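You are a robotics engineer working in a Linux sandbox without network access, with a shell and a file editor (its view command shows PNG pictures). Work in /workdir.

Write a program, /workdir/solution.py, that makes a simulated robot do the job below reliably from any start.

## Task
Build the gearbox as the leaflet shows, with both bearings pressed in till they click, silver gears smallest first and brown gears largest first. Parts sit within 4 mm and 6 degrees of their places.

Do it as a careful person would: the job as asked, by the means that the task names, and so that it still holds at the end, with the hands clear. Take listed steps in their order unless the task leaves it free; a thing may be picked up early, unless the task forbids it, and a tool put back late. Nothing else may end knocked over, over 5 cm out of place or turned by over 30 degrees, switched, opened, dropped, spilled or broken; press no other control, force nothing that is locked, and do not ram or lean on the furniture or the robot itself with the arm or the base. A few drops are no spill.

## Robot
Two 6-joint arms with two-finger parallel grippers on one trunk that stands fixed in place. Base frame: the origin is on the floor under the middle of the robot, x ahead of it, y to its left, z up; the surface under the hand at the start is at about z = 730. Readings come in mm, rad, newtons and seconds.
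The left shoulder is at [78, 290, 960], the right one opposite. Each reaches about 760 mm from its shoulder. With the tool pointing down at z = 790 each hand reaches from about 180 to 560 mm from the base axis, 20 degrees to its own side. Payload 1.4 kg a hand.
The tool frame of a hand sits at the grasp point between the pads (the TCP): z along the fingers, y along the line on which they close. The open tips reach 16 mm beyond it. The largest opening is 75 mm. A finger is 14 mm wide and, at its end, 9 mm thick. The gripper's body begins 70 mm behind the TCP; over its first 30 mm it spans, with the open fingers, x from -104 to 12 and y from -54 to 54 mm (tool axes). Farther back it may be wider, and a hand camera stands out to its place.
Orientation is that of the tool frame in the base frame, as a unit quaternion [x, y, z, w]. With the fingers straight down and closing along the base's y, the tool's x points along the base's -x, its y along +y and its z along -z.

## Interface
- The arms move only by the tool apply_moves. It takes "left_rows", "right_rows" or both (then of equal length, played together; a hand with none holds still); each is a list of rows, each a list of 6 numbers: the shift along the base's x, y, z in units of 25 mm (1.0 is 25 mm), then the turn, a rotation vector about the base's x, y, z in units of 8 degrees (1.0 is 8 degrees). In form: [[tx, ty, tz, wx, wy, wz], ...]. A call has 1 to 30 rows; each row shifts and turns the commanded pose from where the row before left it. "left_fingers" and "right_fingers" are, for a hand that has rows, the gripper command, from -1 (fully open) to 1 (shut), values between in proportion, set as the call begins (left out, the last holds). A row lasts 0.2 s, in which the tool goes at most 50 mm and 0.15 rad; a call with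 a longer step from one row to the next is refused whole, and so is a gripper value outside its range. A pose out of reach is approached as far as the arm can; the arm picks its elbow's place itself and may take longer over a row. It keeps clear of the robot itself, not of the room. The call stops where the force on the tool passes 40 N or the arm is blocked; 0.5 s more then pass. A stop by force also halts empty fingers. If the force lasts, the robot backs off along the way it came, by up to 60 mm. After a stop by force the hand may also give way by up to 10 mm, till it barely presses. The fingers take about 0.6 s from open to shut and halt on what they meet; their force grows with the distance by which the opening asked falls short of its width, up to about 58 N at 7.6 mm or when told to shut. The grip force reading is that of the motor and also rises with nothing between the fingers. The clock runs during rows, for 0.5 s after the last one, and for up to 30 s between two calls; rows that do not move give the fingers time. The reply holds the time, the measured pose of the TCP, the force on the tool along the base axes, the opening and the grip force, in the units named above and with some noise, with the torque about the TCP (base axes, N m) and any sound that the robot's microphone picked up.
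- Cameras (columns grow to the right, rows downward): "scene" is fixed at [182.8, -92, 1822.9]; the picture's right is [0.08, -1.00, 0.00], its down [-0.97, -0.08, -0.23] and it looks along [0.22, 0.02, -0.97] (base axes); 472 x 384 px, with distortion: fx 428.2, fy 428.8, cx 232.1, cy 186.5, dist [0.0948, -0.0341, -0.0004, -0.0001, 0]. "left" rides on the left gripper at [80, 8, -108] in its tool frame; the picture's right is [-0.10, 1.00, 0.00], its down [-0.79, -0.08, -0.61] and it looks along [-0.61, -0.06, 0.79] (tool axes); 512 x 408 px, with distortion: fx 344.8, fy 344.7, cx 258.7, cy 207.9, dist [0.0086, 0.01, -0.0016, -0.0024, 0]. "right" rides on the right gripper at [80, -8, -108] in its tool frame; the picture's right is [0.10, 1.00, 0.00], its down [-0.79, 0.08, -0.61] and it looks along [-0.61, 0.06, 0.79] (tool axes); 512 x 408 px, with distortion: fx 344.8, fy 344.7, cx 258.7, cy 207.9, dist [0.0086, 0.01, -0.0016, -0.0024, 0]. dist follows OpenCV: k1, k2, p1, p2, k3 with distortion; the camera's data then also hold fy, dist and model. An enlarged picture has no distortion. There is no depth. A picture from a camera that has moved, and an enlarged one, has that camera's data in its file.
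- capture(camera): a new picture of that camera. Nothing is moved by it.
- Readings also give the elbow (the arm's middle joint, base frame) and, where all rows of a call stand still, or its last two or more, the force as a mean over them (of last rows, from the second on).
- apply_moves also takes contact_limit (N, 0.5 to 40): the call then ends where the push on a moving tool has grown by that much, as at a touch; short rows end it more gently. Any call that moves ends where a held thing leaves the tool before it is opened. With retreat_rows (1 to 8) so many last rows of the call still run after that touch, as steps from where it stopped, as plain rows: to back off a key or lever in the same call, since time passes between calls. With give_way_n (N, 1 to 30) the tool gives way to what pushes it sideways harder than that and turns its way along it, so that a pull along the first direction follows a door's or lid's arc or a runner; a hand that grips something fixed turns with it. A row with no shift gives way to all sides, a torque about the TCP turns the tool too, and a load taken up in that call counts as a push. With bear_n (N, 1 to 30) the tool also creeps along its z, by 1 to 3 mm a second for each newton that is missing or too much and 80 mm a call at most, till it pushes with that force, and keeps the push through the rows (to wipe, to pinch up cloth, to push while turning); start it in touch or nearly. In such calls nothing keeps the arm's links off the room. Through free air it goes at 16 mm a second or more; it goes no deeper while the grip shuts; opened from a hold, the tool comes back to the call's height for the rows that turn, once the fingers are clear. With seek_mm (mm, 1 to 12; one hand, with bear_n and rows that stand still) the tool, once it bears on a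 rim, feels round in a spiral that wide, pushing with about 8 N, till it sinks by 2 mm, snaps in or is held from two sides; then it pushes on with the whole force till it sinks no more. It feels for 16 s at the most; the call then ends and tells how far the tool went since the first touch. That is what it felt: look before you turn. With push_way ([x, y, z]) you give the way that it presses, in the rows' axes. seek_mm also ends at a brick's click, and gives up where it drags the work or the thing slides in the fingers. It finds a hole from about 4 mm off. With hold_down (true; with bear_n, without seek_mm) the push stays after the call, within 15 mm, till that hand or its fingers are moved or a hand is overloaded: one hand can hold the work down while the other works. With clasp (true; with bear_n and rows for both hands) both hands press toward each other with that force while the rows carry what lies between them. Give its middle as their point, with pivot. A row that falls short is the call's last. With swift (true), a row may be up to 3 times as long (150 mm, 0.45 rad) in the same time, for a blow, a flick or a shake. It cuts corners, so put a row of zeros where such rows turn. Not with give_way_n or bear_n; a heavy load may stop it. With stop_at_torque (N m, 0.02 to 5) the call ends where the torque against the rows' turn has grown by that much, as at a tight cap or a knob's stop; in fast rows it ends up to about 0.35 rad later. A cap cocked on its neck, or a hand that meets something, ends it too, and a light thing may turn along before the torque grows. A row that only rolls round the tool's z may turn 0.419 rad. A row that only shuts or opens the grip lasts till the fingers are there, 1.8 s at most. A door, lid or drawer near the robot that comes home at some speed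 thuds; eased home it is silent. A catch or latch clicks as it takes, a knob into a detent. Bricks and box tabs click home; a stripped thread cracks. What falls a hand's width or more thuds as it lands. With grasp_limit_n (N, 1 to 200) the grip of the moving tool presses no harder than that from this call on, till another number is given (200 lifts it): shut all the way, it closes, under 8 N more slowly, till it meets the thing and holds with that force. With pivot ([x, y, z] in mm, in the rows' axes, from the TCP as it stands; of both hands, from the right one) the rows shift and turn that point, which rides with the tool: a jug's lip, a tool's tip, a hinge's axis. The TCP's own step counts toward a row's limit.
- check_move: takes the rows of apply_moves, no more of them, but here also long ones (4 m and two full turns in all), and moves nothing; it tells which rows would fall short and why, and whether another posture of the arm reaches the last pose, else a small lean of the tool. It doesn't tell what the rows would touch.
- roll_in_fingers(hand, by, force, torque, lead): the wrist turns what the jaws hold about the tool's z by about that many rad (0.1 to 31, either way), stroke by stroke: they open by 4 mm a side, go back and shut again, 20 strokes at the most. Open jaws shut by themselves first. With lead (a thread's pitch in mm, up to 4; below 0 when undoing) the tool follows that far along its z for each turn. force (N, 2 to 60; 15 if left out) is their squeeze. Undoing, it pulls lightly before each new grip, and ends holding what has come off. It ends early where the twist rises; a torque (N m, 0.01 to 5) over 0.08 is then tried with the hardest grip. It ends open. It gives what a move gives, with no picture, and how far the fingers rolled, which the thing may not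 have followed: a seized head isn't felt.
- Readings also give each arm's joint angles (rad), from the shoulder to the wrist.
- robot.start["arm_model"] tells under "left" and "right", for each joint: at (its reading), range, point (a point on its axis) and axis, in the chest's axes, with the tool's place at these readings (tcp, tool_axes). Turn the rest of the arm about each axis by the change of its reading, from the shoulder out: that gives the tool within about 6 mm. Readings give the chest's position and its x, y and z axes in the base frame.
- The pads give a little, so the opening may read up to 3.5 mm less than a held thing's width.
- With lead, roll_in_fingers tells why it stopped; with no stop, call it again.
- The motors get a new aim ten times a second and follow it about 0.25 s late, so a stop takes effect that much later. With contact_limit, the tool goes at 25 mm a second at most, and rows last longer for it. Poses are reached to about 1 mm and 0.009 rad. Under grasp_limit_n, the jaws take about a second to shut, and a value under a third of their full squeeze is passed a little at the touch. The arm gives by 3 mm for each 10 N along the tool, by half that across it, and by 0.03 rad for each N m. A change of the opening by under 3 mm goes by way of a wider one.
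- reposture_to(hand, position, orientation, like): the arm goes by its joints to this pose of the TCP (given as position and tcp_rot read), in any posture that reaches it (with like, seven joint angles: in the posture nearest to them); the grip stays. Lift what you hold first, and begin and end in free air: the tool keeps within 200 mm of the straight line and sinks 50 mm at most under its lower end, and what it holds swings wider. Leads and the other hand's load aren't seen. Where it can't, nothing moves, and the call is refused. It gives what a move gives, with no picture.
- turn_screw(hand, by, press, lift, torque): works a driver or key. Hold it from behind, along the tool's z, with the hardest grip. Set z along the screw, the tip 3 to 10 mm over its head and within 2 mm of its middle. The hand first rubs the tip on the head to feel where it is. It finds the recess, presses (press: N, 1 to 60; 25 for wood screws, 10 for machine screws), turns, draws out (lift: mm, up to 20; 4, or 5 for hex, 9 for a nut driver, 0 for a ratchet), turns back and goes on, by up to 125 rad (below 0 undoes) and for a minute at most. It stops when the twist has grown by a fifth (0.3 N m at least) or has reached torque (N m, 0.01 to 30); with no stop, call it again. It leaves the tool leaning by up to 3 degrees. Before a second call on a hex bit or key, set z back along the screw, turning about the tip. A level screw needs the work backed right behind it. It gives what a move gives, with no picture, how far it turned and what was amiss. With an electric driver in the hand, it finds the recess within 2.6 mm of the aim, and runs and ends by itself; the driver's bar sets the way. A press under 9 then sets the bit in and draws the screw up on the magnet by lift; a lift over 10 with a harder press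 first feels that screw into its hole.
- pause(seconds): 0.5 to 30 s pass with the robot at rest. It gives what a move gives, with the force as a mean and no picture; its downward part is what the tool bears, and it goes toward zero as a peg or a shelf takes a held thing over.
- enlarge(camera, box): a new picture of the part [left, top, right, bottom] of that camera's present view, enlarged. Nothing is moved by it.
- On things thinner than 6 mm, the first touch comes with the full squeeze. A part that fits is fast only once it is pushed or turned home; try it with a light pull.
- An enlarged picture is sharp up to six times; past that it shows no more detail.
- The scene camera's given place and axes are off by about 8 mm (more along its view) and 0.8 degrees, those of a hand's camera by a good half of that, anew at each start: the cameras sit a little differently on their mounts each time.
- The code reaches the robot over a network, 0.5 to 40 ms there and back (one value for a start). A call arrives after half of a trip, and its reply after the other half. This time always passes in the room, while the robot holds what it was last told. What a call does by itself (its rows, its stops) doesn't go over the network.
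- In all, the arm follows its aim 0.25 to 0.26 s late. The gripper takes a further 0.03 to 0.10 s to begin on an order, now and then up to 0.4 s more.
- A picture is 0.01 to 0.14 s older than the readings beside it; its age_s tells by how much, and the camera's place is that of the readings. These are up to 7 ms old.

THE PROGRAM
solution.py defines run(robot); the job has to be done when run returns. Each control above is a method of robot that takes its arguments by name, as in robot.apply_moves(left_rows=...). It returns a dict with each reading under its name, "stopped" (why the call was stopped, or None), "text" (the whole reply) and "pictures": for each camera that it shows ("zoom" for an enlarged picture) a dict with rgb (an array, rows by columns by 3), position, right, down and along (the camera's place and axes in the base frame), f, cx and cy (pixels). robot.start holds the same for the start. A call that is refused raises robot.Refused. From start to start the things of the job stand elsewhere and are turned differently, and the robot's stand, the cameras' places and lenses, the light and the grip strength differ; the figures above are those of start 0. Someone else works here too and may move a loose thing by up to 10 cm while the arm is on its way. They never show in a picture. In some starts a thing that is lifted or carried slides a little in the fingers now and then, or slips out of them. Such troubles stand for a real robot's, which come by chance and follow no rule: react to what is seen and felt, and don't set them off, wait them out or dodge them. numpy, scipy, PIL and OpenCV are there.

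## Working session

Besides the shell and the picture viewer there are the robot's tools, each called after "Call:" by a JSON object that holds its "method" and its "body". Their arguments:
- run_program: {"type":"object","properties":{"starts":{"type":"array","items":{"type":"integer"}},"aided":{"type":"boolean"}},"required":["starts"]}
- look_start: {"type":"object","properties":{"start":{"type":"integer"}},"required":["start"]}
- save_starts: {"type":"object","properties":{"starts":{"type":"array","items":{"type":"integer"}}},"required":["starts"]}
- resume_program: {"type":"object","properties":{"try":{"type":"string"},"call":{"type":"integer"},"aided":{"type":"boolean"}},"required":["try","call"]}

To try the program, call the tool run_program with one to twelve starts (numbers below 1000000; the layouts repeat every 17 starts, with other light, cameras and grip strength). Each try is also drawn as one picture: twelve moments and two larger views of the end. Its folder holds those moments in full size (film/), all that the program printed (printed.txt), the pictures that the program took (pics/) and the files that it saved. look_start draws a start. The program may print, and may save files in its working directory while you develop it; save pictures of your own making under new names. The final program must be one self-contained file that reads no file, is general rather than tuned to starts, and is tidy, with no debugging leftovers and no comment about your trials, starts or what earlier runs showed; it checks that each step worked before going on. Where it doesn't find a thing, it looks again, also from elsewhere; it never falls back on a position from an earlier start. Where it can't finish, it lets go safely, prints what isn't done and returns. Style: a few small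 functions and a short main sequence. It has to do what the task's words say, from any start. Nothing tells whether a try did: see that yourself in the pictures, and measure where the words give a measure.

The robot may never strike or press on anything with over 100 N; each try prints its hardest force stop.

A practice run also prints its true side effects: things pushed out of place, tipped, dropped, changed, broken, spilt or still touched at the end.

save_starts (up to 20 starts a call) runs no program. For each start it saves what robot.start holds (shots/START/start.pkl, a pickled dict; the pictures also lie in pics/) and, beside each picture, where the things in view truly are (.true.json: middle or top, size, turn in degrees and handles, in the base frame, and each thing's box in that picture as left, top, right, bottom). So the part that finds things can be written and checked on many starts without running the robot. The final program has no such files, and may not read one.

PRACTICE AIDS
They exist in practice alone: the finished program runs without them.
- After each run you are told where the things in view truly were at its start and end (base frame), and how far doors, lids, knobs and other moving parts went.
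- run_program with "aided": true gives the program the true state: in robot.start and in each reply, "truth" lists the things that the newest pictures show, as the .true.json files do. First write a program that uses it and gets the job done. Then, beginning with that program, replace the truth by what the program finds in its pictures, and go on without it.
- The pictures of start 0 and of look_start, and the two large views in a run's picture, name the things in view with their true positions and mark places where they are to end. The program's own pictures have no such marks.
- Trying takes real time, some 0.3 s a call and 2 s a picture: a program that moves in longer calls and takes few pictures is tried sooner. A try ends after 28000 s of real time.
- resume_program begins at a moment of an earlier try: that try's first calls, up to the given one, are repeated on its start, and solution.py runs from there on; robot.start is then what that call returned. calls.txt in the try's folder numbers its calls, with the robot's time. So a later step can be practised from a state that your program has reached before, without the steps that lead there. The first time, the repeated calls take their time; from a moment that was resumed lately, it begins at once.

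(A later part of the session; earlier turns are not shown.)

```bash
cd /workdir; ls; ls dev runs; wc -l src/*; cat src/a_head.py src/b_models.py
```

```text
dev
pics
runs
shots
solution.py
src
src_024
start0
dev:
G.pkl
K.pkl
P.pkl
P2.pkl
R260.pkl
V.pkl
__pycache__
all.py
ba.py
base.py
best9.pkl
c1.py
c10.py
c11.py
c12.py
c13.py
c14.py
c15.py
c16.py
c17.py
c2.py
c3.py
c4.py
c5.py
c6.py
c7.py
c8.py
c9.py
ed.py
edge.py
g1.py
g2.py
g3.py
g4.py
g5.py
geo.py
hmodel.py
hmodel2.py
kin.py
lg.sh
lib.py
lv.py
m0.png
m1.png
m2.png
mk.py
mont.py
ov.sh
t.png
t1.png
t1.py
t2.png
t2.py
t3.py
t4.py
t5.py
t6.py
t7.py
t8.py
tile.py
tl.sh
truths.py
v1.py
v2.py
v3.py
v3r.py
v3v.py
v4.py
v5.py
v6.py
x_finger.py
x_log.py
x_probe.py
x_stair.py
x_steer.py
x_survey.py

runs:
002_start1
003_start0
004_start0
004_start14
004_start4
004_start5
005_start0
006_start0
007_start0
007_start1
007_start12
008_start5
008_start6
009_start6
010_start6
011_start11
011_start6
012_start0
012_start11
013_start10
013_start11
013_start12
013_start14
013_start2
013_start5
013_start6
013_start7
013_start8
014_start0
014_start11
015_start13
016_start13
017_start0
017_start13
018_start0
018_start10
018_start13
018_start5
019_start5
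020_start5
021_start0
021_start13
022_start0
022_start10
022_start13
022_start5
023_start0
023_start13
024_start0
024_start10
024_start13
024_start5
025_start0
025_start13
026_start5
   86 src/a_head.py
  328 src/b_models.py
  208 src/c_vision.py
  238 src/d_arm.py
  172 src/e_bench.py
  132 src/f_plan.py
  290 src/g_skills.py
 1454 total
"""Builds the gearbox: bearings, shafts, gears and bridge, in the leaflet's order.

Everything is found by fitting edge models to pictures of the hand cameras. The housing
serves as the gauge that tells how a hand truly stands. Lengths are in mm, angles in
degrees, poses are 4 x 4 matrices in the base frame.
"""
import cv2
import numpy as np
from numpy.linalg import inv, norm
from scipy.spatial.transform import Rotation

TABLE = 730.0
SAFE = TABLE + 112          # whatever travels stays above this
HOPELESS = 100.0            # in planning, a cost of a few points is a liking; this much is a bar
UP = np.array([0.0, 0, 1])
RANDOM = np.random.default_rng(0)


class Setback(Exception):
    """A step did not work; it is tried again from a fresh look."""


class GiveUp(Exception):
    """The job can't be finished."""


class Lost(Setback):
    def __init__(self, part):
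        super().__init__(f"the {part.name} is not where it should be")


# ---------------------------------------------------------------- poses

def pose(position=(0, 0, 0), rotation=(0, 0, 0)):
    """Pose(s) from position(s) and rotation vector(s)."""
    position, rotation = np.broadcast_arrays(np.asarray(position, float), np.radians(rotation))
    result = np.tile(np.eye(4), position.shape[:-1] + (1, 1))
    matrices = Rotation.from_rotvec(rotation.reshape(-1, 3)).as_matrix()
    result[..., :3, :3] = matrices.reshape(result[..., :3, :3].shape)
    result[..., :3, 3] = position
    return result


def turn(axis, angle):
    return pose(rotation=np.multiply.outer(angle, np.eye(3)["xyz".index(axis)]))


DOWN = turn("y", 180)       # the tool with its fingers straight down


def rotation_of(poses):
    matrices = poses[..., :3, :3]
    return Rotation.from_matrix(matrices.reshape(-1, 3, 3)).as_rotvec(degrees=True).reshape(matrices.shape[:-1])


def angle_between(poses, other):
    return norm(rotation_of(poses @ inv(other)), axis=-1)


def carry(poses, points):
    """The points, given in the frame of the pose(s), in the outer frame."""
    moved = np.atleast_2d(points) @ np.swapaxes(poses[..., :3, :3], -1, -2) + poses[..., None, :3, 3]
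    return moved if np.ndim(points) > 1 else moved[..., 0, :]


def nudged(poses, about, shift, rotation):
    """The pose(s) turned about a point and shifted, in the outer frame."""
    return pose(about + shift, rotation) @ pose(-about) @ poses


def heading(vector):
    return np.degrees(np.arctan2(vector[..., 1], vector[..., 0]))


def tilt_of(placed):
    return np.degrees(np.arccos(np.clip(placed[..., 2, 2], -1, 1)))


def dot(vectors, others):
    return (vectors * others).sum(-1)


def unit(vectors):
    return vectors / (norm(vectors, axis=-1, keepdims=True) + 1e-12)


# ---------------------------------------------------------------- shapes
# An edge is a row of a point and the edge's direction there. A thing's edges come in two
# groups, and a picture has to show both for the thing to count as seen.

def circle(radius, z, count, x=0.0, y=0.0):
    angle = np.arange(count) * 2 * np.pi / count
    cos, sin = np.cos(angle), np.sin(angle)
    return np.c_[x + radius * cos, y + radius * sin, 0 * cos + z, -sin, cos, 0 * cos]


def line(start, end, count):
    start, span = np.array(start, float), np.subtract(end, start)
    return np.c_[start + np.outer((np.arange(count) + 0.5) / count, span), np.tile(unit(span), (count, 1))]


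def front(edges):
    return edges[edges[:, 0] > 0.2 * abs(edges[:, 1])]


def carry_edges(poses, edges):
    points = carry(poses, edges[:, :3])
    return np.concatenate([points, carry(poses, edges[:, :3] + edges[:, 3:]) - points], -1).reshape(-1, 6)


class Thing:
    """Something that can be seen. Its frame has the origin under its middle and z up."""
    round = True            # it may stand at any turn about its z
    colour = None           # "brown", "silver" or "red", judged at self.patches
    good = 0.55             # the least score that counts as seen
    shown = 0.75            # the share of it that a picture should hold
    curved = 1.0            # how much straight edges count against a spot being its middle
    grip_height, leeway = 4.5, 2.5  # where the fingertips come to lie on it, and how exactly
    depth = 0.0             # how far they reach on past that place
    doubt = 2.5             # the tilt that a picture can't be sure of
    lowered, caught = -6.0, 5.0     # heights over its seat: to which it is lowered, and under which it may be let go
    period = 720.0          # after this turn about its z it looks the same
    steepest = 0.4          # the least cosine between its z and the line to the eye at which to search for it

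    def __init__(self, name, radius, height, seat=(0, 0, 0)):
        self.name, self.radius, self.height, self.seat = name, radius, height, pose(seat)
        self.middle = np.array([0, 0, height / 2])
        self.size, self.width = radius, 2 * radius
        self.guides = np.zeros((1, 3))
        self.pose, self.score, self.last_place = None, 0.0, None
        self.placed = self.fitted = False       # let go at its seat; seen to sit there
        self.in_the_way = False                 # it has to be moved before its turn comes
        self.steps, self.tried = 0, []          # steps spent on it; tool poses at which it could not be taken
        self.detour = 14.0      # the cost of setting it down to take it anew

    @property
    def place(self):
        return carry(self.pose, self.middle)

    def lumps(self):
        return [carry(self.pose, lump) for lump in self.body()]

    def clearance(self):
        """How far its lowest point is above the table."""
        return np.vstack(self.lumps())[:, 2].min() - TABLE

    def turned_like(self, placed, other):
        """The pose, turned about its own z to match the other pose as far as the shape allows."""
        angle = heading((inv(placed) @ other)[:3, 0])
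        return placed @ turn("z", angle if self.round else 180 * round(angle / 180))

    def holds(self, height=None):
        """For each turn and each way of holding it, the tool's pose with the fingertips at that height."""
        slants, offsets = np.array(self.ways(), float).T
        tips = np.c_[np.clip(slants / 5, -4, 3), 0 * slants, 0 * slants + 16 - self.depth]
        places = np.c_[offsets, 0 * slants, 0 * slants + (height or self.grip_height)]
        return self.turns()[:, None] @ pose(places) @ turn("y", -slants) @ DOWN @ pose(-tips)

    def turns(self):
        return turn("z", np.arange(0, 360, 10))

    def ways(self):
        """The slant between its z and the fingers, and how far past its middle the fingertips lie."""
        return [(slant, 0) for slant in range(-30, 51, 5)] + [(50, -0.35 * self.radius)]

    def measure(self, holds):
        """The slant and the offset of these holds."""
        slants = np.degrees(np.arctan2(-holds[..., 2, 0], -holds[..., 2, 2]))
        return slants, norm(carry(holds, (0, 0, 16 - self.depth))[..., :2], axis=-1)

    def rise(self, placed):
        """How far the fingertips must rise from their hold to be clear of it."""
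        top = carry(placed, np.vstack(self.body()))[:, 2].max()
        return top - carry(placed, (0, 0, self.grip_height))[2] + 8

    def hold_cost(self, holds):
        """How ill it would go into its seat from these holds."""
        slants, offsets = self.measure(holds)
        return (slants / 14) ** 2 + (offsets / self.size * 6) ** 2

    def steadied(self, seen, like):
        """The seen pose with the other pose's z, if the two differ by less than a picture can tell."""
        axis = np.degrees(np.cross(seen[:3, 2], like[:3, 2]))
        close = seen[:3, 2] @ like[:3, 2] > np.cos(np.radians(self.doubt))
        return nudged(seen, carry(seen, (0, 0, self.height)), 0, axis) if close else seen

    def lays(self):
        """The ways in which it can be set down on the origin."""
        return [np.eye(4)]

    def visible(self, group, cosine):
        """Which edges of a group show, for each cosine between its z and the line to the eye."""
        on_side = self.round & (self.outline[group][:, 2] < 0.8 * self.height)
        return (cosine[:, None] > self.steepest - 0.35) & ~(on_side & (cosine[:, None] > 0.62))

    def facing(self, poses, eye):
        """The same poses, with x as nearly toward the eye as the shape allows."""
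        return poses @ turn("z", self.period * np.round(heading(carry(inv(poses), eye)) / self.period))

    def rests(self, grain):
        """Batches of random ways in which it may rest on spots whose edges run along these headings."""
        tilt = RANDOM.uniform(0, 35, len(grain)) * (RANDOM.random(len(grain)) < 0.5)
        lift = pose(np.outer(self.radius * np.sin(np.radians(tilt)), (0, 0, 1)))
        before, after = turn("z", RANDOM.uniform(0, 360, (2, len(grain))))
        return [lift @ before @ turn("x", tilt) @ after]

    def resting(self, poses):
        """How likely it is that it rests at these poses."""
        sine = norm(poses[:, :2, 2], axis=1)
        lowest = poses[:, 2, 3] + self.height * np.minimum(poses[:, 2, 2], 0) - self.radius * sine - TABLE
        return 1 / (1 + ((lowest - 3) / 28) ** 4 + (self.odd_tilt(poses) / 45) ** 4)

    def odd_tilt(self, poses):
        return tilt_of(poses)

    def body(self):
        """Convex lumps of points that enclose it."""
        return [np.vstack([circle(self.radius, z, 16)[:, :3] for z in (0, self.height)])]


class Bearing(Thing):
    colour, good, doubt, period = "red", 0.65, 6.5, 0.1

    def __init__(self, name, radius, height, seat):
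        super().__init__(name, radius, height, seat)
        side = [line((0, y, 0.5), (0, y, 0.8 * height), 10) for y in (radius, -radius)] + [front(circle(radius, 0.5, 60))]
        rings = [circle(share * radius, height, 40) for share in (0.98, 0.577, 0.845, 0.436)]
        self.outline = [np.vstack(rings[:2] + side), np.vstack(rings[2:])]
        self.patches = circle(0.71 * radius, height, 24)[:, :3]
        self.grip_height, self.leeway = 0.48 * height, 0.17 * height
        self.entry, self.caught = 35 - seat[2], 29.5 - seat[2]


class Gear(Thing):
    def __init__(self, name, teeth, seat):
        pitch = 0.8 * teeth
        super().__init__(name, pitch - 0.6, 13.0, seat)
        self.colour = "brown" if "brown" in name else "silver"
        bore = 11.0 if self.colour == "brown" else 8.85
        root, tip, face = pitch - 2.3, pitch + 0.75, 11.5
        tooth = np.vstack([line((root, 1.75 * side, face), (tip, 0.66 * side, face), 4)[1:3] for side in (1, -1)]
                          + [circle(tip, face, 1), circle(root, face, 2 * teeth)[1:2]])
        ridge = np.vstack([line((tip, y, 2), (tip, y, 11), 4) for y in (0.66, -0.66)] + [circle(tip, 2, 1)])
        self.period = 360 / teeth
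        turns = turn("z", np.arange(teeth) * self.period)
        self.outline = [np.vstack([carry_edges(turns, tooth), front(carry_edges(turns, ridge))]),
                        np.vstack([circle(bore + 2.85, 12.7, 36), circle(bore + 0.7, 12.9, 36), circle(bore, 11.2, 40)])]
        self.patches = circle((bore + 1 + root) / 2, 12, 24)[:, :3]
        self.entry, self.lowered, self.caught = 97 - seat[2], max(64 - seat[2], 2), 70 - seat[2]


class Shaft(Thing):
    good, curved, steepest, period = 0.48, 0.0, -1, 0.1
    grip_height, depth, leeway, doubt = 42.0, 4.5, 3.0, 0.0
    entry, caught = 24.0, 10.0

    def __init__(self, name, journal, spline, seat):
        super().__init__(name, spline, 78.0, seat)
        self.colour = "brown" if "brown" in name else "shiny"
        collar = spline + 3.1
        self.profile = np.array([(0, journal - 1.2), (1.2, journal), (20.7, journal), (20.71, collar), (23.4, collar),
                                 (23.41, spline), (61, spline), (63.4, spline - 1.85), (63.41, 5.6), (74.5, 5.6), (78, 2.95)])
        self.size = 22.0
        self.patches = line((0, 0, 25), (0, 0, 70), 24)[:, :3]
        rings = [circle(radius, z, int(3 * radius)) for z, radius in np.delete(self.profile, (0, 6), 0)]
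        flanks = [line((0, side * radius, low), (0, side * radius, high), count) for side in (1, -1)
                  for radius, low, high, count in ((journal, 2, 20, 10), (spline, 24, 61, 20), (5.6, 64, 74, 8))]
        self.outline = [np.vstack(rings), np.vstack(flanks)]
        eyes = carry(turn("y", np.arange(0, 181, 5)), (0, 0, 250)) + self.middle
        self.sights = [np.array([self.unhidden(edges[:, :3], eye) for eye in eyes]) for edges in self.outline]

    def unhidden(self, points, eye):
        ray = points[:, None] + unit(eye - points)[:, None] * np.r_[0.5, 1:12, 12:60:2][:, None]
        return ~(norm(ray[..., :2], axis=-1) < np.interp(ray[..., 2], *self.profile.T, 0, 0) - 0.4).any(1)

    def visible(self, group, cosine):
        shown = self.sights[group][np.round(np.degrees(np.arccos(cosine)) / 5).astype(int)]
        return shown * (abs(cosine) < 0.97)[:, None]

    def rests(self, grain):
        lying = pose((0, 0, 11)) @ turn("z", grain) @ turn("y", RANDOM.normal(90, 6, len(grain))) @ pose(-self.middle)
        return [turn("z", grain), lying]

    def ways(self):
        return [(slant, 0) for slant in np.r_[-120:-70:10, 5:66:5, 70:130:10]]

    def hold_cost(self, holds):
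        slants = self.measure(holds)[0]
        return np.where(abs(slants - 33) < 35, np.minimum(((slants - 20) / 8) ** 2, abs(slants) / 12 + 1), HOPELESS)

    def lays(self):
        return [np.eye(4), pose((-39, 0, self.radius + 2.5)) @ turn("y", 94)]

    def odd_tilt(self, poses):
        return np.minimum(3 * tilt_of(poses), 1.6 * abs(tilt_of(poses) - 90))

    def body(self):
        return [np.vstack([circle(radius, z, 12)[:, :3] for z, radius in self.profile[index:index + 2]])
                for index in (1, 3, 5)] + [np.vstack([circle(5.6, z, 12)[:, :3] for z in (63, 78)])]


class Bridge(Thing):
    round, colour, shown, curved = False, "silver", 0.6, 0.0
    grip_height, entry = 4.0, 19.0
    HOLES = ((-78, 4.6), (-21.6, 6.3), (21.6, 6.3), (78, 4.6))

    def __init__(self, name, seat):
        super().__init__(name, 9.0, 12.0, seat)
        self.size, self.guides = 55.0, np.array([(0, -60, 0), (0, 60, 0)])
        rings = [circle(radius, z, count, y=y) for y, bore in self.HOLES
                 for radius, z, count in ((13.95, 12, 32), (bore + 1.6, 12, 20), (bore, 10.1, 20))]
        sides = [line((x, start, 10.8), (x, end, 10.8), 10)
                 for x in (-8.6, 8.6) for start, end in ((-66, -34), (-9, 9), (34, 66))]
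        edges = np.vstack(rings + sides)
        self.outline = [edges[edges[:, 1] < 0], edges[edges[:, 1] > 0]]
        self.patches = np.array([(0, y, 11) for y in (-60, -50, -40, -4, 4, 40, 50, 60)], float)

    def turns(self):
        return turn("z", np.tile([90, 270], 3)) @ turn("x", np.repeat([0, 10, -10], 2))

    def ways(self):
        return [(slant, offset) for slant in range(-30, 46, 5) for offset in (0, 50, -50)]

    def rests(self, grain):
        return [turn("z", grain + 90)]

    def body(self):
        bar = np.array([(x, y, z) for x in (-9, 9) for y in (-78, 78) for z in (1, 11)], float)
        return [bar] + [np.vstack([circle(14, z, 12, y=y)[:, :3] for z in (0, 12)]) for y, _ in self.HOLES]


class Housing(Thing):
    round, good, shown = False, 0.5, 0.3
    BOSSES = [(side * x, y) for x, y in ((56.4, 0), (34.6, 84), (41.8, -84.1)) for side in (1, -1)]
    WALLS = ((58.16, 98.2, 0.672), (52.27, 91.62, 0.617))
    POCKETS = ((21.6, 18), (-21.6, 24))

    def __init__(self):
        super().__init__("housing", 75.0, 40.0)
        parts = []
        for side in (1, -1):
            parts += [line((74.3 * side, -112, 8), (74.3 * side, 112, 8), 30),
                      line((-72, 114.2 * side, 8), (72, 114.2 * side, 8), 20),
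                      circle(7.3, 8, 14, 63, 103.2 * side), circle(7.3, 8, 14, -63, 103.2 * side),
                      circle(6.9, 77, 20, y=78 * side), circle(2.5, 85.5, 10, y=78 * side)]
        for x, y in self.BOSSES:
            parts += [circle(7.2, 29.3, 14, x, y), circle(3.3, 29.3, 10, x, y)]
        for wall in (self.wall(*shape) for shape in self.WALLS):
            parts.append(wall[norm(wall[:, None, :2] - self.BOSSES, axis=2).min(1) > 10])
        self.edges = np.vstack(parts + [circle(radius, 29.1, 40, y=y) for y, radius in self.POCKETS])
        self.outline = [self.edges]

    def seen_from(self, eye):
        """Leaves out the edges that the wall hides from this eye, and adds the flanks of the posts."""
        eye, points = carry(inv(self.pose), eye), self.edges[:, :3]
        shares = (np.arange(13, 30, 4)[:, None] - points[:, 2]) / (eye[2] - points[:, 2])
        x, y, _ = np.moveaxis(points + shares[..., None] * (eye - points), -1, 0)
        hidden = (points[:, 2] < 20) & (abs(x / (58 - 0.0665 * y)) ** 3 + abs(y / 98) ** 3 < 1).any(0)
        flanks = []
        for foot in np.array([(0, -78, 0), (0, 78, 0)]):
            across = np.cross(unit(eye - foot - 60 * UP), UP)
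            flanks += [line(foot + radius * unit(across) + low * UP, foot + radius * unit(across) + high * UP,
                            int(0.6 * (high - low) * norm(across) ** 4))
                       for radius, low, high in ((7, 30, 76), (-7, 30, 76), (4, 77, 84), (-4, 77, 84))]
        self.outline = [np.vstack([self.edges[~hidden]] + flanks)]

    @staticmethod
    def wall(width, length, power):
        angle = np.linspace(0, 2 * np.pi, 2001)
        y = length * np.sign(np.sin(angle)) * abs(np.sin(angle)) ** power
        x = (width - 0.0665 * y) * np.sign(np.cos(angle)) * abs(np.cos(angle)) ** power
        way = np.r_[0, np.cumsum(np.hypot(np.diff(x), np.diff(y)))]
        even = np.linspace(0, way[-1], 481)
        points = np.c_[np.interp(even, way, x), np.interp(even, way, y), 0 * even + 29.1]
        return np.c_[points[1::3], unit(points[2::3] - points[:-1:3])]

    def rests(self, grain):
        return [pose(rotation=RANDOM.normal(0, (3, 3, 6), (len(grain), 3)))]

    def body(self):
        def prism(ring, top):
            return np.vstack([np.c_[ring[:, :2], 0 * ring[:, 0] + z] for z in (0, top)])
        plate = np.array([(75, 115), (-75, 115), (-75, -115), (75, -115)])
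        wall = np.stack([self.wall(*shape)[::5] for shape in self.WALLS], 1)
        posts = ([(x, y, 7.2, 30) for x, y in self.BOSSES] + [(x, y, 7.3, 15) for x in (-63, 63) for y in (-103, 103)]
                 + [(0, y, radius, 29.5) for y, radius in self.POCKETS] + [(0, -78, 7, 87), (0, 78, 7, 87)])
        return ([prism(plate, 9)] + [prism(np.vstack(piece), 30) for piece in zip(wall, np.roll(wall, 1, 0))]
                + [prism(circle(radius, 0, 12, x, y), top) for x, y, radius, top in posts])


class Fingers(Thing):
    """The outline of both fingers as their camera sees it, in the tool frame."""
    round, good, steepest = False, 0.7, -1
    CORNERS = np.array([(-34.9, 0, -24.6), (-7.3, 0.2, 16), (5.3, 0.1, 16.1), (6.2, 2.7, 16.2),
                        (6.3, 7.6, -11.9), (7.5, 18.8, -41)])

    def __init__(self, opening):
        super().__init__("fingers", 40.0, 0.0)
        corners = self.CORNERS + (0, opening / 2, 0)
        one = np.vstack([line(corners[i], corners[i + 1], count) for i, count in enumerate((20, 10, 6, 24, 20))])
        self.outline = [one, one * (1, -1, 1, 1, -1, 1)]


def leaflet_parts():
    """The parts in the order in which they go in, each with its place in the housing."""
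    small, large = 21.6, -21.6
    return [Bearing("small bearing", 14, 8, (0, small, 26)), Bearing("large bearing", 20, 12, (0, large, 22)),
            Shaft("silver shaft", 5.7, 8.2, (0, small, 13)), Shaft("brown shaft", 8.1, 10.1, (0, large, 13)),
            Gear("large brown gear", 34, (0, large, 37)), Gear("small silver gear", 20, (0, small, 37)),
            Gear("medium brown gear", 30, (0, large, 50)), Gear("medium silver gear", 24, (0, small, 50)),
            Gear("small brown gear", 25, (0, large, 63)), Gear("large silver gear", 29, (0, small, 63)),
            Bridge("bridge", (0, 0, 77))]
```

```bash
cd /workdir; cat src/c_vision.py src/d_arm.py
```

```text
# ---------------------------------------------------------------- seeing

def sample(image, u, v):
    return cv2.remap(image, u.astype(np.float32), v.astype(np.float32), cv2.INTER_LINEAR)


class View:
    """One enlarged picture, with the pose of its camera."""

    def __init__(self, picture, camera):
        self.rgb, self.f, self.camera = np.ascontiguousarray(picture["rgb"]), picture["f"], camera
        self.lens = np.array([[self.f, 0, picture["cx"], 0], [0, self.f, picture["cy"], 0], [0, 0, 1, 0]])
        image = cv2.GaussianBlur(np.sqrt(self.rgb.astype(np.float32) / 255 + 0.02), (0, 0), 1.0)
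        self.slope = gx, gy = cv2.Sobel(image, -1, 1, 0, scale=1 / 8), cv2.Sobel(image, -1, 0, 1, scale=1 / 8)
        power = (gx * gx + gy * gy).mean(2) + 1e-12
        soft = sum(cv2.GaussianBlur(slope, (0, 0), 3) ** 2 for slope in self.slope).mean(2)
        crisp = np.maximum(power - soft, 0)
        self.faint = float(np.clip(2 * np.sqrt(np.quantile(power, 0.4)), 0.003, 0.006))
        self.field = np.dstack([(gx * gx - gy * gy).mean(2), (2 * gx * gy).mean(2), power])
        self.field *= (crisp / (crisp + self.faint ** 2) / power)[..., None]
        self.hide([])

    @property
    def eye(self):
        return self.camera[:3, 3]

    def hide(self, lumps):
        """Leaves out what these convex lumps cover."""
        self.shown = np.ones(self.rgb.shape[:2], np.float32)
        for lump in lumps:
            hull = cv2.convexHull(self.pixels(lump).clip(-9999, 9999).astype(np.int32))
            cv2.fillConvexPoly(self.shown, hull, 0)
        self.shown = cv2.erode(self.shown, np.ones((7, 7)), borderValue=0)
        field = self.field * self.shown[..., None]
        self.levels = [np.dstack([cv2.GaussianBlur(field[..., :2], (0, 0), blur), self.shown])
                       for blur in (3.0, 1.5, 0.3)]

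    def pixels(self, points):
        image = carry(self.lens @ inv(self.camera), points)
        return image[..., :2] / np.maximum(image[..., 2:], 1)

    def on_plane(self, pixels, z):
        rays = np.c_[(pixels - self.lens[:2, 2]) / self.f, np.ones(len(pixels))] @ self.camera[:3, :3].T
        return self.eye + rays * ((z - self.eye[2]) / np.minimum(rays[:, 2], -0.05))[:, None]

    def trace(self, edges, poses):
        """Pixel places and pixel directions of the edges, for each pose."""
        matrix = (self.lens @ inv(self.camera) @ poses).astype(np.float32)
        edges = edges.astype(np.float32)
        point, way = matrix[..., :3] @ edges[:, :3].T + matrix[..., 3:], matrix[..., :3] @ edges[:, 3:].T
        u, v = (point[:, axis] / np.maximum(point[:, 2], 1) for axis in (0, 1))
        return u, v, way[:, 0] - u * way[:, 2], way[:, 1] - v * way[:, 2]

    def cosines(self, thing, poses):
        return (unit(self.eye - carry(poses, thing.middle)) * poses[:, :3, 2]).sum(1).clip(-1, 1)

    def rate(self, thing, poses, level=2, most=400):
        """For each pose, how well the picture shows the thing's edges there, from 0 to 1."""
        poses = thing.facing(poses, self.eye)
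        cosines, shares = self.cosines(thing, poses), []
        for group, edges in enumerate(thing.outline):
            chosen = RANDOM.permutation(len(edges))[:most // len(thing.outline)]
            visible = thing.visible(group, cosines)[:, chosen]
            u, v, du, dv = self.trace(edges[chosen], poses)
            field = sample(self.levels[level], u, v) * visible[..., None]
            match = (field[..., 0] * (dv * dv - du * du) - field[..., 1] * 2 * du * dv) / (du * du + dv * dv + 1e-9)
            shares.append(match.sum(1) / np.maximum(field[..., 2].sum(1), thing.shown * visible.sum(1) + 1e-3))
        return np.prod(np.maximum(shares, 0.01), 0) ** (1 / len(shares)) if level else np.mean(shares, 0)

    def offsets(self, pixels, normals, reach):
        """How far along its normal the nearest clear edge lies from each pixel, and how sure that is."""
        steps = np.arange(-reach - 1, reach + 1.1, 0.5)
        u, v = (pixels[:, axis, None] + steps * normals[:, axis, None] for axis in (0, 1))
        gx, gy = (sample(slope, u, v) for slope in self.slope)
        nx, ny = normals[:, 0, None, None], normals[:, 1, None, None]
        across, along = norm(gx * nx + gy * ny, axis=2) / 1.73, norm(gy * nx - gx * ny, axis=2) / 1.73
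        inner = across[:, 1:-1]
        peak = (inner > across[:, :-2]) & (inner >= across[:, 2:]) & (inner > 2 * along[:, 1:-1])
        merit = peak * inner / (inner + 0.01) * np.exp(-(steps[1:-1] / reach) ** 2)
        row, best = np.arange(len(pixels)), merit.argmax(1) + 1
        before, top, after = across[row, best - 1], across[row, best], across[row, best + 1]
        offset = steps[best] + 0.25 * (before - after) / np.minimum(before - 2 * top + after, -1e-9)
        weight = (merit.max(1) > 0) * top ** 2 / (top ** 2 + self.faint ** 2) * sample(self.shown, u, v).min(1)
        return np.where(weight > 0, offset, 0), weight

    def snap(self, thing, placed, reaches=(3, 2, 2), stiffness=10.0):
        """Draws the thing's edges onto those of the picture; stiffness holds its turn back."""
        for reach in reaches:
            placed = thing.facing(placed, self.eye)
            cosine = self.cosines(thing, placed[None])
            edges = np.vstack([edges[thing.visible(group, cosine)[0] > 0] for group, edges in enumerate(thing.outline)])
            if len(edges) < 10:
                break
            u, v, du, dv = (values[0] for values in self.trace(edges, placed[None]))
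            normals = unit(np.c_[-dv, du])
            offset, weight = self.offsets(np.c_[u, v], normals, reach)
            local = carry(inv(self.camera) @ placed, edges[:, :3])
            pull = np.c_[normals, -(normals * local[:, :2]).sum(1) / local[:, 2]] * self.f / local[:, 2:]
            pull, about = pull @ self.camera[:3, :3].T, carry(placed, thing.middle)
            slope = np.c_[pull, np.cross(carry(placed, edges[:, :3]) - about, pull)]
            step = np.zeros(6)
            for _ in range(4):
                trust = weight / (1 + ((offset - slope @ step) / (0.3 * reach)) ** 2)
                step = np.linalg.solve(slope.T @ (slope * trust[:, None]) + np.diag([0.01] * 3 + [stiffness] * 3),
                                       slope.T @ (trust * offset))
            placed = nudged(placed, about, step[:3], np.degrees(step[3:]))
        return placed

    def scatter(self, thing, poses, pixels):
        """The poses, each jolted so that the thing's edges move by about so many pixels."""
        about = carry(poses, thing.middle)
        ray = about - self.eye
        step = pixels * norm(ray[0]) / self.f
        noise = RANDOM.normal(size=(len(poses), 7)) * step * RANDOM.random((len(poses), 1))
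        return nudged(poses, about, noise[:, :3] + ray * noise[:, 6:] / thing.size * 0.7,
                      np.degrees(noise[:, 3:6] / thing.size) * (1.6, 1.6, 1))

    def climb(self, thing, poses, rounds, likely):
        """Lets each guess climb to a better score, and thins them out from round to round."""
        for level, pixels, brood, keep in rounds:
            family = self.scatter(thing, np.repeat(poses, brood, 0), pixels)
            family[::brood] = poses
            scores = self.rate(thing, family, level, 120 + 60 * level) * likely(family)
            scores = scores.reshape(-1, brood)
            poses = family[np.arange(len(poses)) * brood + scores.argmax(1)][np.argsort(-scores.max(1))[:keep]]
        return poses

    def fit(self, thing, poses, likely):
        """The best pose near these guesses, with its score first."""
        poses = poses[np.argsort(-self.rate(thing, poses, 0, 100))[:30]]
        poses = self.climb(thing, poses, ((0, 4, 20, 20), (1, 3, 25, 12), (1, 2, 40, 8), (1, 1.5, 40, 4)), likely)
        poses = np.array([self.snap(thing, guess, (4, 3, 2, 2)) for guess in poses])
        scores = self.rate(thing, poses)
        return scores.max(), poses[scores.argmax()]

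    def follow(self, thing, placed, slack):
        """The score and pose of the thing, which should be within about slack mm of the given pose."""
        def likely(poses):
            """Seen from the side, a flatter outline would fit any streaks, so its tilt has to stay."""
            sideways = 1 - abs(self.cosines(thing, placed[None]))
            return 1 / (1 + (sideways * tilt_of(inv(placed) @ poses) / 12) ** 2)

        count = int(min(300 + 20 * slack ** 2, 5000))
        spread = RANDOM.normal(size=(count, 6)) * RANDOM.random((count, 1)) ** 0.5
        poses = nudged(placed, carry(placed, thing.middle), 0.7 * slack * spread[:, :3],
                       min(slack * 15 / thing.size, 4) * spread[:, 3:])
        guesses = [self.fit(thing, poses, likely)[1], placed]
        guesses += [self.snap(thing, guess, (16, 12, 8, 5, 3, 2, 2)[2 * (slack < 8):]) for guess in guesses]
        scores = self.rate(thing, np.array(guesses), most=2000)
        best = np.argmax(scores * likely(np.array(guesses)))
        return scores[best], guesses[best]

    def colour_share(self, thing, poses):
        """For each pose, the share of the thing's face that has the thing's colour."""
        if thing.colour is None:
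            return np.ones(len(poses))
        u, v = np.moveaxis(self.pixels(carry(poses, thing.patches)), -1, 0)
        red, green, blue = np.moveaxis(sample(self.rgb, u, v).astype(np.float32) + 1, -1, 0)
        brown = (blue < 0.42 * red) & (green < 0.68 * red) & (green > 1.3 * blue)
        is_red = (green < 0.62 * red) & (green < 1.35 * blue + 8)
        shown = sample(self.shown, u, v)
        right = {"brown": brown, "red": is_red, "silver": blue > 0.6 * red, "shiny": ~brown & ~is_red}[thing.colour]
        return (right * shown).sum(1) / (shown.sum(1) + 0.5)

    def believes(self, thing, score, placed):
        """Whether the thing is there. Seen from the side, its face mirrors too much to tell its colour."""
        faint = thing.steepest < 0 and score > 0.6 or abs(self.cosines(thing, placed[None])[0]) < thing.steepest + 0.1
        return score > thing.good and (faint or self.colour_share(thing, placed[None])[0] > 0.5)

    def spots(self, thing, count):
        """Random spots where edges are dense, and the heading along which the edges run there."""
        field = cv2.GaussianBlur(self.field, (0, 0), 9)
        busy = (field[..., 2] - thing.curved * norm(field[..., :2], axis=2)) * self.shown
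        weight = np.maximum(busy - 0.12, 0).ravel() ** 2 + 1e-9
        v, u = np.divmod(RANDOM.choice(busy.size, count, p=weight / weight.sum()), busy.shape[1])
        grain = np.arctan2(field[v, u, 1], field[v, u, 0]) / 2
        pixels, along = np.c_[u, v] + RANDOM.random((count, 2)), np.c_[-np.sin(grain), np.cos(grain)]
        return pixels, heading(self.on_plane(pixels + along, TABLE) - self.on_plane(pixels, TABLE))

    def search(self, thing, allowed=lambda points: True, count=8000):
        """Likely poses of the thing at rest anywhere in the picture, the best first, each with its score."""
        def likely(poses):
            return thing.resting(poses) * (self.cosines(thing, poses) > thing.steepest)

        pixels, grain = self.spots(thing, count)
        found = []
        for rests in thing.rests(grain + RANDOM.normal(0, 4, count) + RANDOM.choice((0, 180), count)):
            middle = carry(rests, thing.middle)
            poses = pose(self.on_plane(pixels, TABLE + middle[:, 2] + RANDOM.normal(3, 5, count)) - middle) @ rests
            poses = poses[(self.colour_share(thing, poses) > 0.3) & (likely(poses) > 0) & allowed(poses[:, :3, 3])]
            if not len(poses):
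                continue
            poses = apart(thing, poses[np.argsort(-self.rate(thing, poses, 0, 60))], 5)[:100]
            poses = self.climb(thing, poses, ((0, 5, 20, 50), (0, 4, 25, 30), (1, 3, 30, 20), (1, 3, 30, 12)), likely)
            for guess in apart(thing, poses, 20)[:2]:
                score, placed = self.fit(thing, self.scatter(thing, np.repeat(guess[None], 100, 0), 3), likely)
                lowest = carry(placed, np.vstack(thing.body()))[:, 2].min() - TABLE
                if -25 < lowest < 35 and self.believes(thing, score + 0.1, placed):
                    found.append((score, placed))
        return sorted(found, key=lambda result: -result[0])


def apart(thing, poses, step):
    """The first of the poses in each square of this size."""
    squares = np.floor(carry(poses, thing.middle)[:, :2] / step) @ (1, 1e4)
    return poses[np.sort(np.unique(squares, return_index=True)[1])]


# ---------------------------------------------------------------- an arm

DETAIL = 4.5                # pixels to the mm, at the most
SLAB = (170, 893)           # x and z of the front edge of the trunk, on which the arms stand
BULK = np.array([(x, y, z, 0) for x in (-104, 12) for y in (-54, 54) for z in (-70, -100)]      # the hand, as balls
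                + [(0, 54, -30, 0), (0, -54, -30, 0), (80, 0, -108, 0), (80, 0, -135, 0)]
                + [(-44, 0, -110, 55), (-44, 0, -167, 50)], float)
FINGER = ((16, -7, 8), (4, -28, 8), (-12, -44, 15), (-60, -80, 28))     # z, the x of its back, its thickness
TIPS = np.array([[0.0, 0, 12]])
MIDDLE = np.array([400, 0, TABLE])                      # of the work
DOUBTS = np.repeat([8, 3, 2, 1.5, 1], [3, 3, 1, 6, 3])  # how large each of the error_terms may be


def camera_pose(picture):
    result = pose(picture["position"])
    result[:3, :3] = Rotation.from_matrix(np.c_[picture["right"], picture["down"], picture["along"]]).as_matrix()
    return result


def hand_lumps(opening):
    """The fingers' sections, the gripper's body and its camera, as lumps of eight corners in the tool frame."""
    cuts = np.array([[(x, opening / 2 + y, z) for x in (back, 7) for y in (0, thick)] for z, back, thick in FINGER])
    boxes = (((-108, 16), (-58, 58), (-66, -130)), ((64, 96), (-26, 26), (-102, -142)))
    return ([np.vstack(ends) * (1, side, 1) for ends in zip(cuts, cuts[1:]) for side in (1, -1)]
            + [np.array([(x, y, z) for x in xs for y in ys for z in zs], float) for xs, ys, zs in boxes])


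class Arm:
    """One arm with its camera. Its readings are corrected by what the pictures have shown."""

    def __init__(self, robot, name):
        self.robot, self.name, self.reply = robot, name, robot.start
        self.side = 1 if name == "left" else -1
        self.base = np.array([60.0, 300.0 * self.side, 960.0])
        picture = robot.start["pictures"][name]
        self.f, self.centre = picture["f"], np.array([picture["cx"], picture["cy"]])
        self.read_camera = camera_pose(picture)
        self.mount = self.read_mount = inv(self.read_tool()) @ self.read_camera
        self.errors, self.doubts, self.rest_error = np.zeros(len(DOUBTS)), np.diag(DOUBTS ** 2), np.zeros(6)
        self.gauged, self.bumps = False, 0
        self.clicks = 0                         # bearings heard to snap in, less those heard to pop out
        self.held, self.grip = None, None       # the part in the fingers, and its pose in the tool frame
        self.spoilt = False                     # whether this hold has had its chance

    def read_tool(self):
        rotation = Rotation.from_quat(self.reply[self.name + "_tcp_rot"]).as_rotvec(degrees=True)
        return pose(self.reply[self.name + "_position"], rotation)

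    @property
    def opening(self):
        return self.reply[self.name + "_width"]

    @property
    def tool(self):
        read = self.read_camera @ inv(self.mount)
        return nudged(read, read[:3, 3], *np.split(self.error_terms(read) @ self.errors + self.rest_error, 2))

    def skeleton(self, tools):
        """The wrist's place, and the directions outward, to the left and along the link that carries it."""
        wrist = carry(tools, (-44, 0, -166.7))
        out = unit((wrist - self.base) * (1, 1, 0))
        left = np.cross(UP, out)
        return wrist, out, left, unit(np.cross(left, np.cross(tools[..., :3, 2], left)))

    def error_terms(self, tool):
        """How the tool is shifted and turned by errors in the arm's stand, its joints' zeros and its camera's mount."""
        wrist, out, left, link = self.skeleton(tool)
        tcp, own = tool[:3, 3], tool[:3, :3].T
        axes = [(MIDDLE, UP), (self.base, UP), (self.base + 20 * out, left), (self.reply[self.name + "_elbow"], left),
                (wrist - 73.7 * link, left), (wrist, np.cross(left, link)), (wrist, own[2])] + [(tcp, axis) for axis in own]
        turns = [np.r_[np.radians(np.cross(axis, tcp - point)), axis] for point, axis in axes]
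        return np.vstack([np.c_[np.vstack([np.eye(3), own]), np.zeros((6, 3))]] + turns).T

    def learn(self, true_tool):
        """A step of a Kalman filter for the errors. What they don't explain holds till the arm travels on."""
        read = self.read_camera @ inv(self.mount)
        terms, error = self.error_terms(read), np.r_[(true_tool - read)[:3, 3], rotation_of(true_tool @ inv(read))]
        gain = self.doubts @ terms.T @ inv(terms @ self.doubts @ terms.T + np.diag([4] * 3 + [0.3] * 3))
        self.errors = self.errors + gain @ (error - terms @ self.errors)
        self.doubts = self.doubts - gain @ terms @ self.doubts
        self.rest_error = error - terms @ self.errors

    def strain(self, tools):
        """How near the joints are to their ends, and the hand to the trunk: 0 is easy, above 1 is out of reach."""
        tools = nudged(tools, MIDDLE, -self.errors[:3], -self.errors[6] * UP)
        wrist, out, left, link = self.skeleton(tools)
        x, z, ahead, arm = tools[..., :3, 0], tools[..., :3, 2], np.cross(left, link), wrist - 73.7 * link - self.base
        far, high = dot(arm, out) - 20, arm[..., 2]
        span = np.hypot(far, high)
        bend = np.arccos(np.clip((span ** 2 - 264 ** 2 - 252.2 ** 2) / (2 * 264 * 252.2), -1, 1))
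        shoulder = np.arctan2(far, high) - np.arctan2(252.2 * np.sin(bend), 264 + 252.2 * np.cos(bend))
        nod = np.pi - np.arctan2(dot(z, out), -z[..., 2]) - shoulder - bend - 0.24
        roll = np.arctan2(dot(np.cross(ahead, x), z), dot(ahead, x))
        beyond = carry(tools, BULK[:, :3])[..., ::2] - SLAB
        gap = (norm(np.maximum(beyond, 0), axis=-1) + np.minimum(beyond.max(-1), 0) - BULK[:, 3]).min(-1)
        return np.max([(span - 470) / 44, (200 - span) / 60, (abs(nod) - 1.3) / 0.2, (abs(roll) - 1.5) / 0.48,
                       (shoulder - 1.6) / 0.4, (-0.5 - shoulder) / 0.5, (abs(dot(z, left)) - 0.5) / 0.45,
                       (38 - gap) / 30, 0 * span], axis=0)

    def send(self, rows, **options):
        rows = (np.array(rows, float) / ((25,) * 3 + (8,) * 3)).tolist()
        self.note(self.robot.apply_moves(**{self.name + "_rows": rows}, **options))
        part = self.held
        if part and self.opening < 0.4 * part.width:
            self.open(part.width + 14)
            raise Lost(part)
        return self.reply["stopped"]

    def note(self, reply):
        self.reply = reply
        self.read_camera = self.read_tool() @ self.read_mount
        heard = reply["text"].partition("heard:")[2].partition("\n")[0]
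        self.clicks += heard.count("snap") - heard.count("pop")

    def rest(self, seconds):
        self.note(self.robot.pause(seconds=seconds))

    def polar(self, tool):
        spoke = tool[:3, 3] - self.base
        wrist = Rotation.from_matrix((turn("z", -heading(spoke)) @ tool @ DOWN)[:3, :3]).as_euler("YXZ", degrees=True)
        return np.r_[heading(spoke), norm(spoke[:2]), spoke[2], wrist]

    def from_polar(self, values):
        angle, far, high, pitch, side, roll = np.transpose(values)
        spoke = pose(self.base) @ turn("z", angle) @ pose(np.stack([far, 0 * far, high], -1))
        return spoke @ turn("y", pitch) @ turn("x", side) @ turn("z", roll) @ DOWN

    def move(self, target, pace=1.0):
        """Goes to the pose on an arc round the arm's base. It swings while it is drawn in, and rises early."""
        start, end = self.polar(self.tool), self.polar(target)
        outward, upward = np.sign(end - start)[1:3]
        haste = np.array([outward, -outward, upward] + [-outward] * 3)
        for count in range(1, 200):
            share = (1 - np.cos(np.linspace(0, np.pi, count + 1)))[:, None] / 2
            path = self.from_polar(start + (share + 0.9 * haste * share * (1 - share)) * (end - start))
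            rows = np.c_[np.diff(path[:, :3, 3], axis=0), rotation_of(path[1:] @ inv(path[:-1]))]
            if norm(rows[:, :3], axis=1).max() < 42 * pace and norm(rows[:, 3:], axis=1).max() < 8.3:
                break
        for first in range(0, count, 30):
            if self.send(rows[first:first + 30]):
                self.bumps += 1
                raise (Setback if self.bumps < 4 else GiveUp)(f"the {self.name} arm was stopped on its way")

    def travel(self, target, pace=1.0):
        """A move through free air, after which the arm has come to rest. Tells whether it got there."""
        stretched = max(self.strain(target), self.strain(self.tool)) > 0.6
        self.rest_error = np.zeros(6)
        for leeway in (12, 25):
            self.move(target, pace * (0.5 if stretched else 1))
            self.rest(2.0 if stretched else 0.5)
            if norm((target - self.tool)[:3, 3]) < leeway:
                return True
        return False

    def nudge(self, goal, limit=14, exact=False):
        """A slow move, which ends at a touch. An exact one always arrives from the same side,
        so that the friction in the joints always holds the tool back alike."""
        loop = np.r_[4 * self.skeleton(goal)[2] + 8 * UP, 0, 0, 0] * exact
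        step = np.r_[(goal - self.tool)[:3, 3], rotation_of(goal @ inv(self.tool))] + loop
        count = int(min(max(norm(step[:3]) / 4.5, norm(step[3:]) / 3) + 1, 26))
        self.send([step / count] * count + [0 * loop, 0 * loop, -loop / 2, -loop / 2] * exact, contact_limit=limit)
        if self.strain(self.tool) > 0.6:
            self.rest(1.5)

    def bear_down(self, force, **options):
        self.send(np.zeros((10, 6)), bear_n=force, push_way=[0, 0, -1], **options)

    def open(self, opening):
        if self.held:
            self.held.pose, self.held = self.tool @ self.grip, None
        self.send(np.zeros((3, 6)), **{self.name + "_fingers": max(1 - opening / 37.5, -1)})

    def shut(self, part):
        """Grips the part, which the pads centre and square."""
        grip = inv(self.tool) @ part.pose
        pinch = carry(grip, (0, 0, part.grip_height))
        square = np.degrees(np.cross(grip[:3, 2], unit(grip[:3, 2] * (1, 0, 1))))
        self.held, self.grip, self.spoilt = part, nudged(grip, pinch, pinch * (0, -1, 0), square), False
        self.send(np.zeros((5, 6)), **{self.name + "_fingers": 1})

    def held_lumps(self, tool):
        return [carry(tool @ self.grip, lump) for lump in self.held.body()] if self.held else []

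    def lumps(self):
        *fingers, body, _ = hand_lumps(self.opening)
        return [carry(self.tool, lump) for lump in fingers + [body[::2]]] + self.held_lumps(self.tool)

    def park(self):
        home = self.from_polar(np.array([45.0 * self.side, 200, 40, 0, 0, 0]))
        if norm((home - self.tool)[:3, 3]) > 40:
            self.move(home)

    def view_pose(self, point, distance, swing=0.0, liked_pitch=0.0):
        """A tool pose from which the camera has the point in the free half of its picture."""
        pitch, extra = (grid.ravel() for grid in np.meshgrid(np.arange(0, 50, 5.0), np.arange(0, 200, 10.0)))
        tools = turn("z", heading(point - self.base) + swing) @ turn("y", -pitch) @ DOWN
        sight = np.outer(distance + extra, unit(np.array([0, -0.3, 1]))) @ self.mount[:3, :3].T + self.mount[:3, 3]
        tools[:, :3, 3] = point - np.einsum("nij,nj->ni", tools[:, :3, :3], sight)
        cost = abs(pitch - liked_pitch) + extra / 3 + 1000 * np.maximum(self.strain(tools) - 0.5, 0)
        cost += 1e4 * (tools[:, 2, 3] < SAFE + 16)
        return tools[cost.argmin()]

    def sees(self, part, placed):
        """Whether the part, at this pose, is in the camera's picture and not seen too much from the side."""
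        local = inv(self.tool @ self.mount) @ placed
        sight = unit(carry(local, part.middle))
        return all(abs(sight[:2]) < (0.65 * sight[2], 0.52 * sight[2])) and -sight @ local[:3, 2] > part.steepest - 0.17

    def look(self, points=None, width=100):
        """A picture of at least that width, enlarged round the points or else round the upper middle."""
        middle = np.array([256.0, 0])
        if points is not None:
            local = carry(inv(self.tool @ self.mount), points)
            pixels = local[:, :2] / np.maximum(local[:, 2:], 20) * self.f + self.centre
            middle = (pixels.min(0) + pixels.max(0)) / 2
            width = min(max(*np.ptp(pixels, axis=0) * (1, 1.25), width, 512 * self.f / DETAIL / local[:, 2].mean()), 510)
        size = np.array([width, width / 1.25])
        corner = np.clip(middle - size / 2, 0, (512, 408) - size)
        picture = self.robot.enlarge(camera=self.name, box=np.r_[corner, corner + size].round().tolist())
        picture = picture["pictures"]["zoom"]
        self.read_camera = camera_pose(picture)
        view = View(picture, self.tool @ self.mount)
        view.hide(self.lumps())
        return view

    def gauge_fingers(self):
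        """Finds where the fingers truly are for the camera."""
        fingers = Fingers(self.opening)
        view = self.look(carry(self.tool, np.vstack(fingers.outline)[:, :3]))
        view.hide([])
        guesses = self.tool @ pose(RANDOM.normal(0, 4.5, (3000, 3)))
        guesses = guesses[np.argsort(-view.rate(fingers, guesses, 0))[:6]]
        fits = np.array([view.snap(fingers, guess, (8, 5, 3, 2, 2), 1e12) for guess in guesses])
        scores = view.rate(fingers, fits)
        if scores.max() > fingers.good:
            self.mount, self.gauged = inv(fits[scores.argmax()]) @ view.camera, True
```

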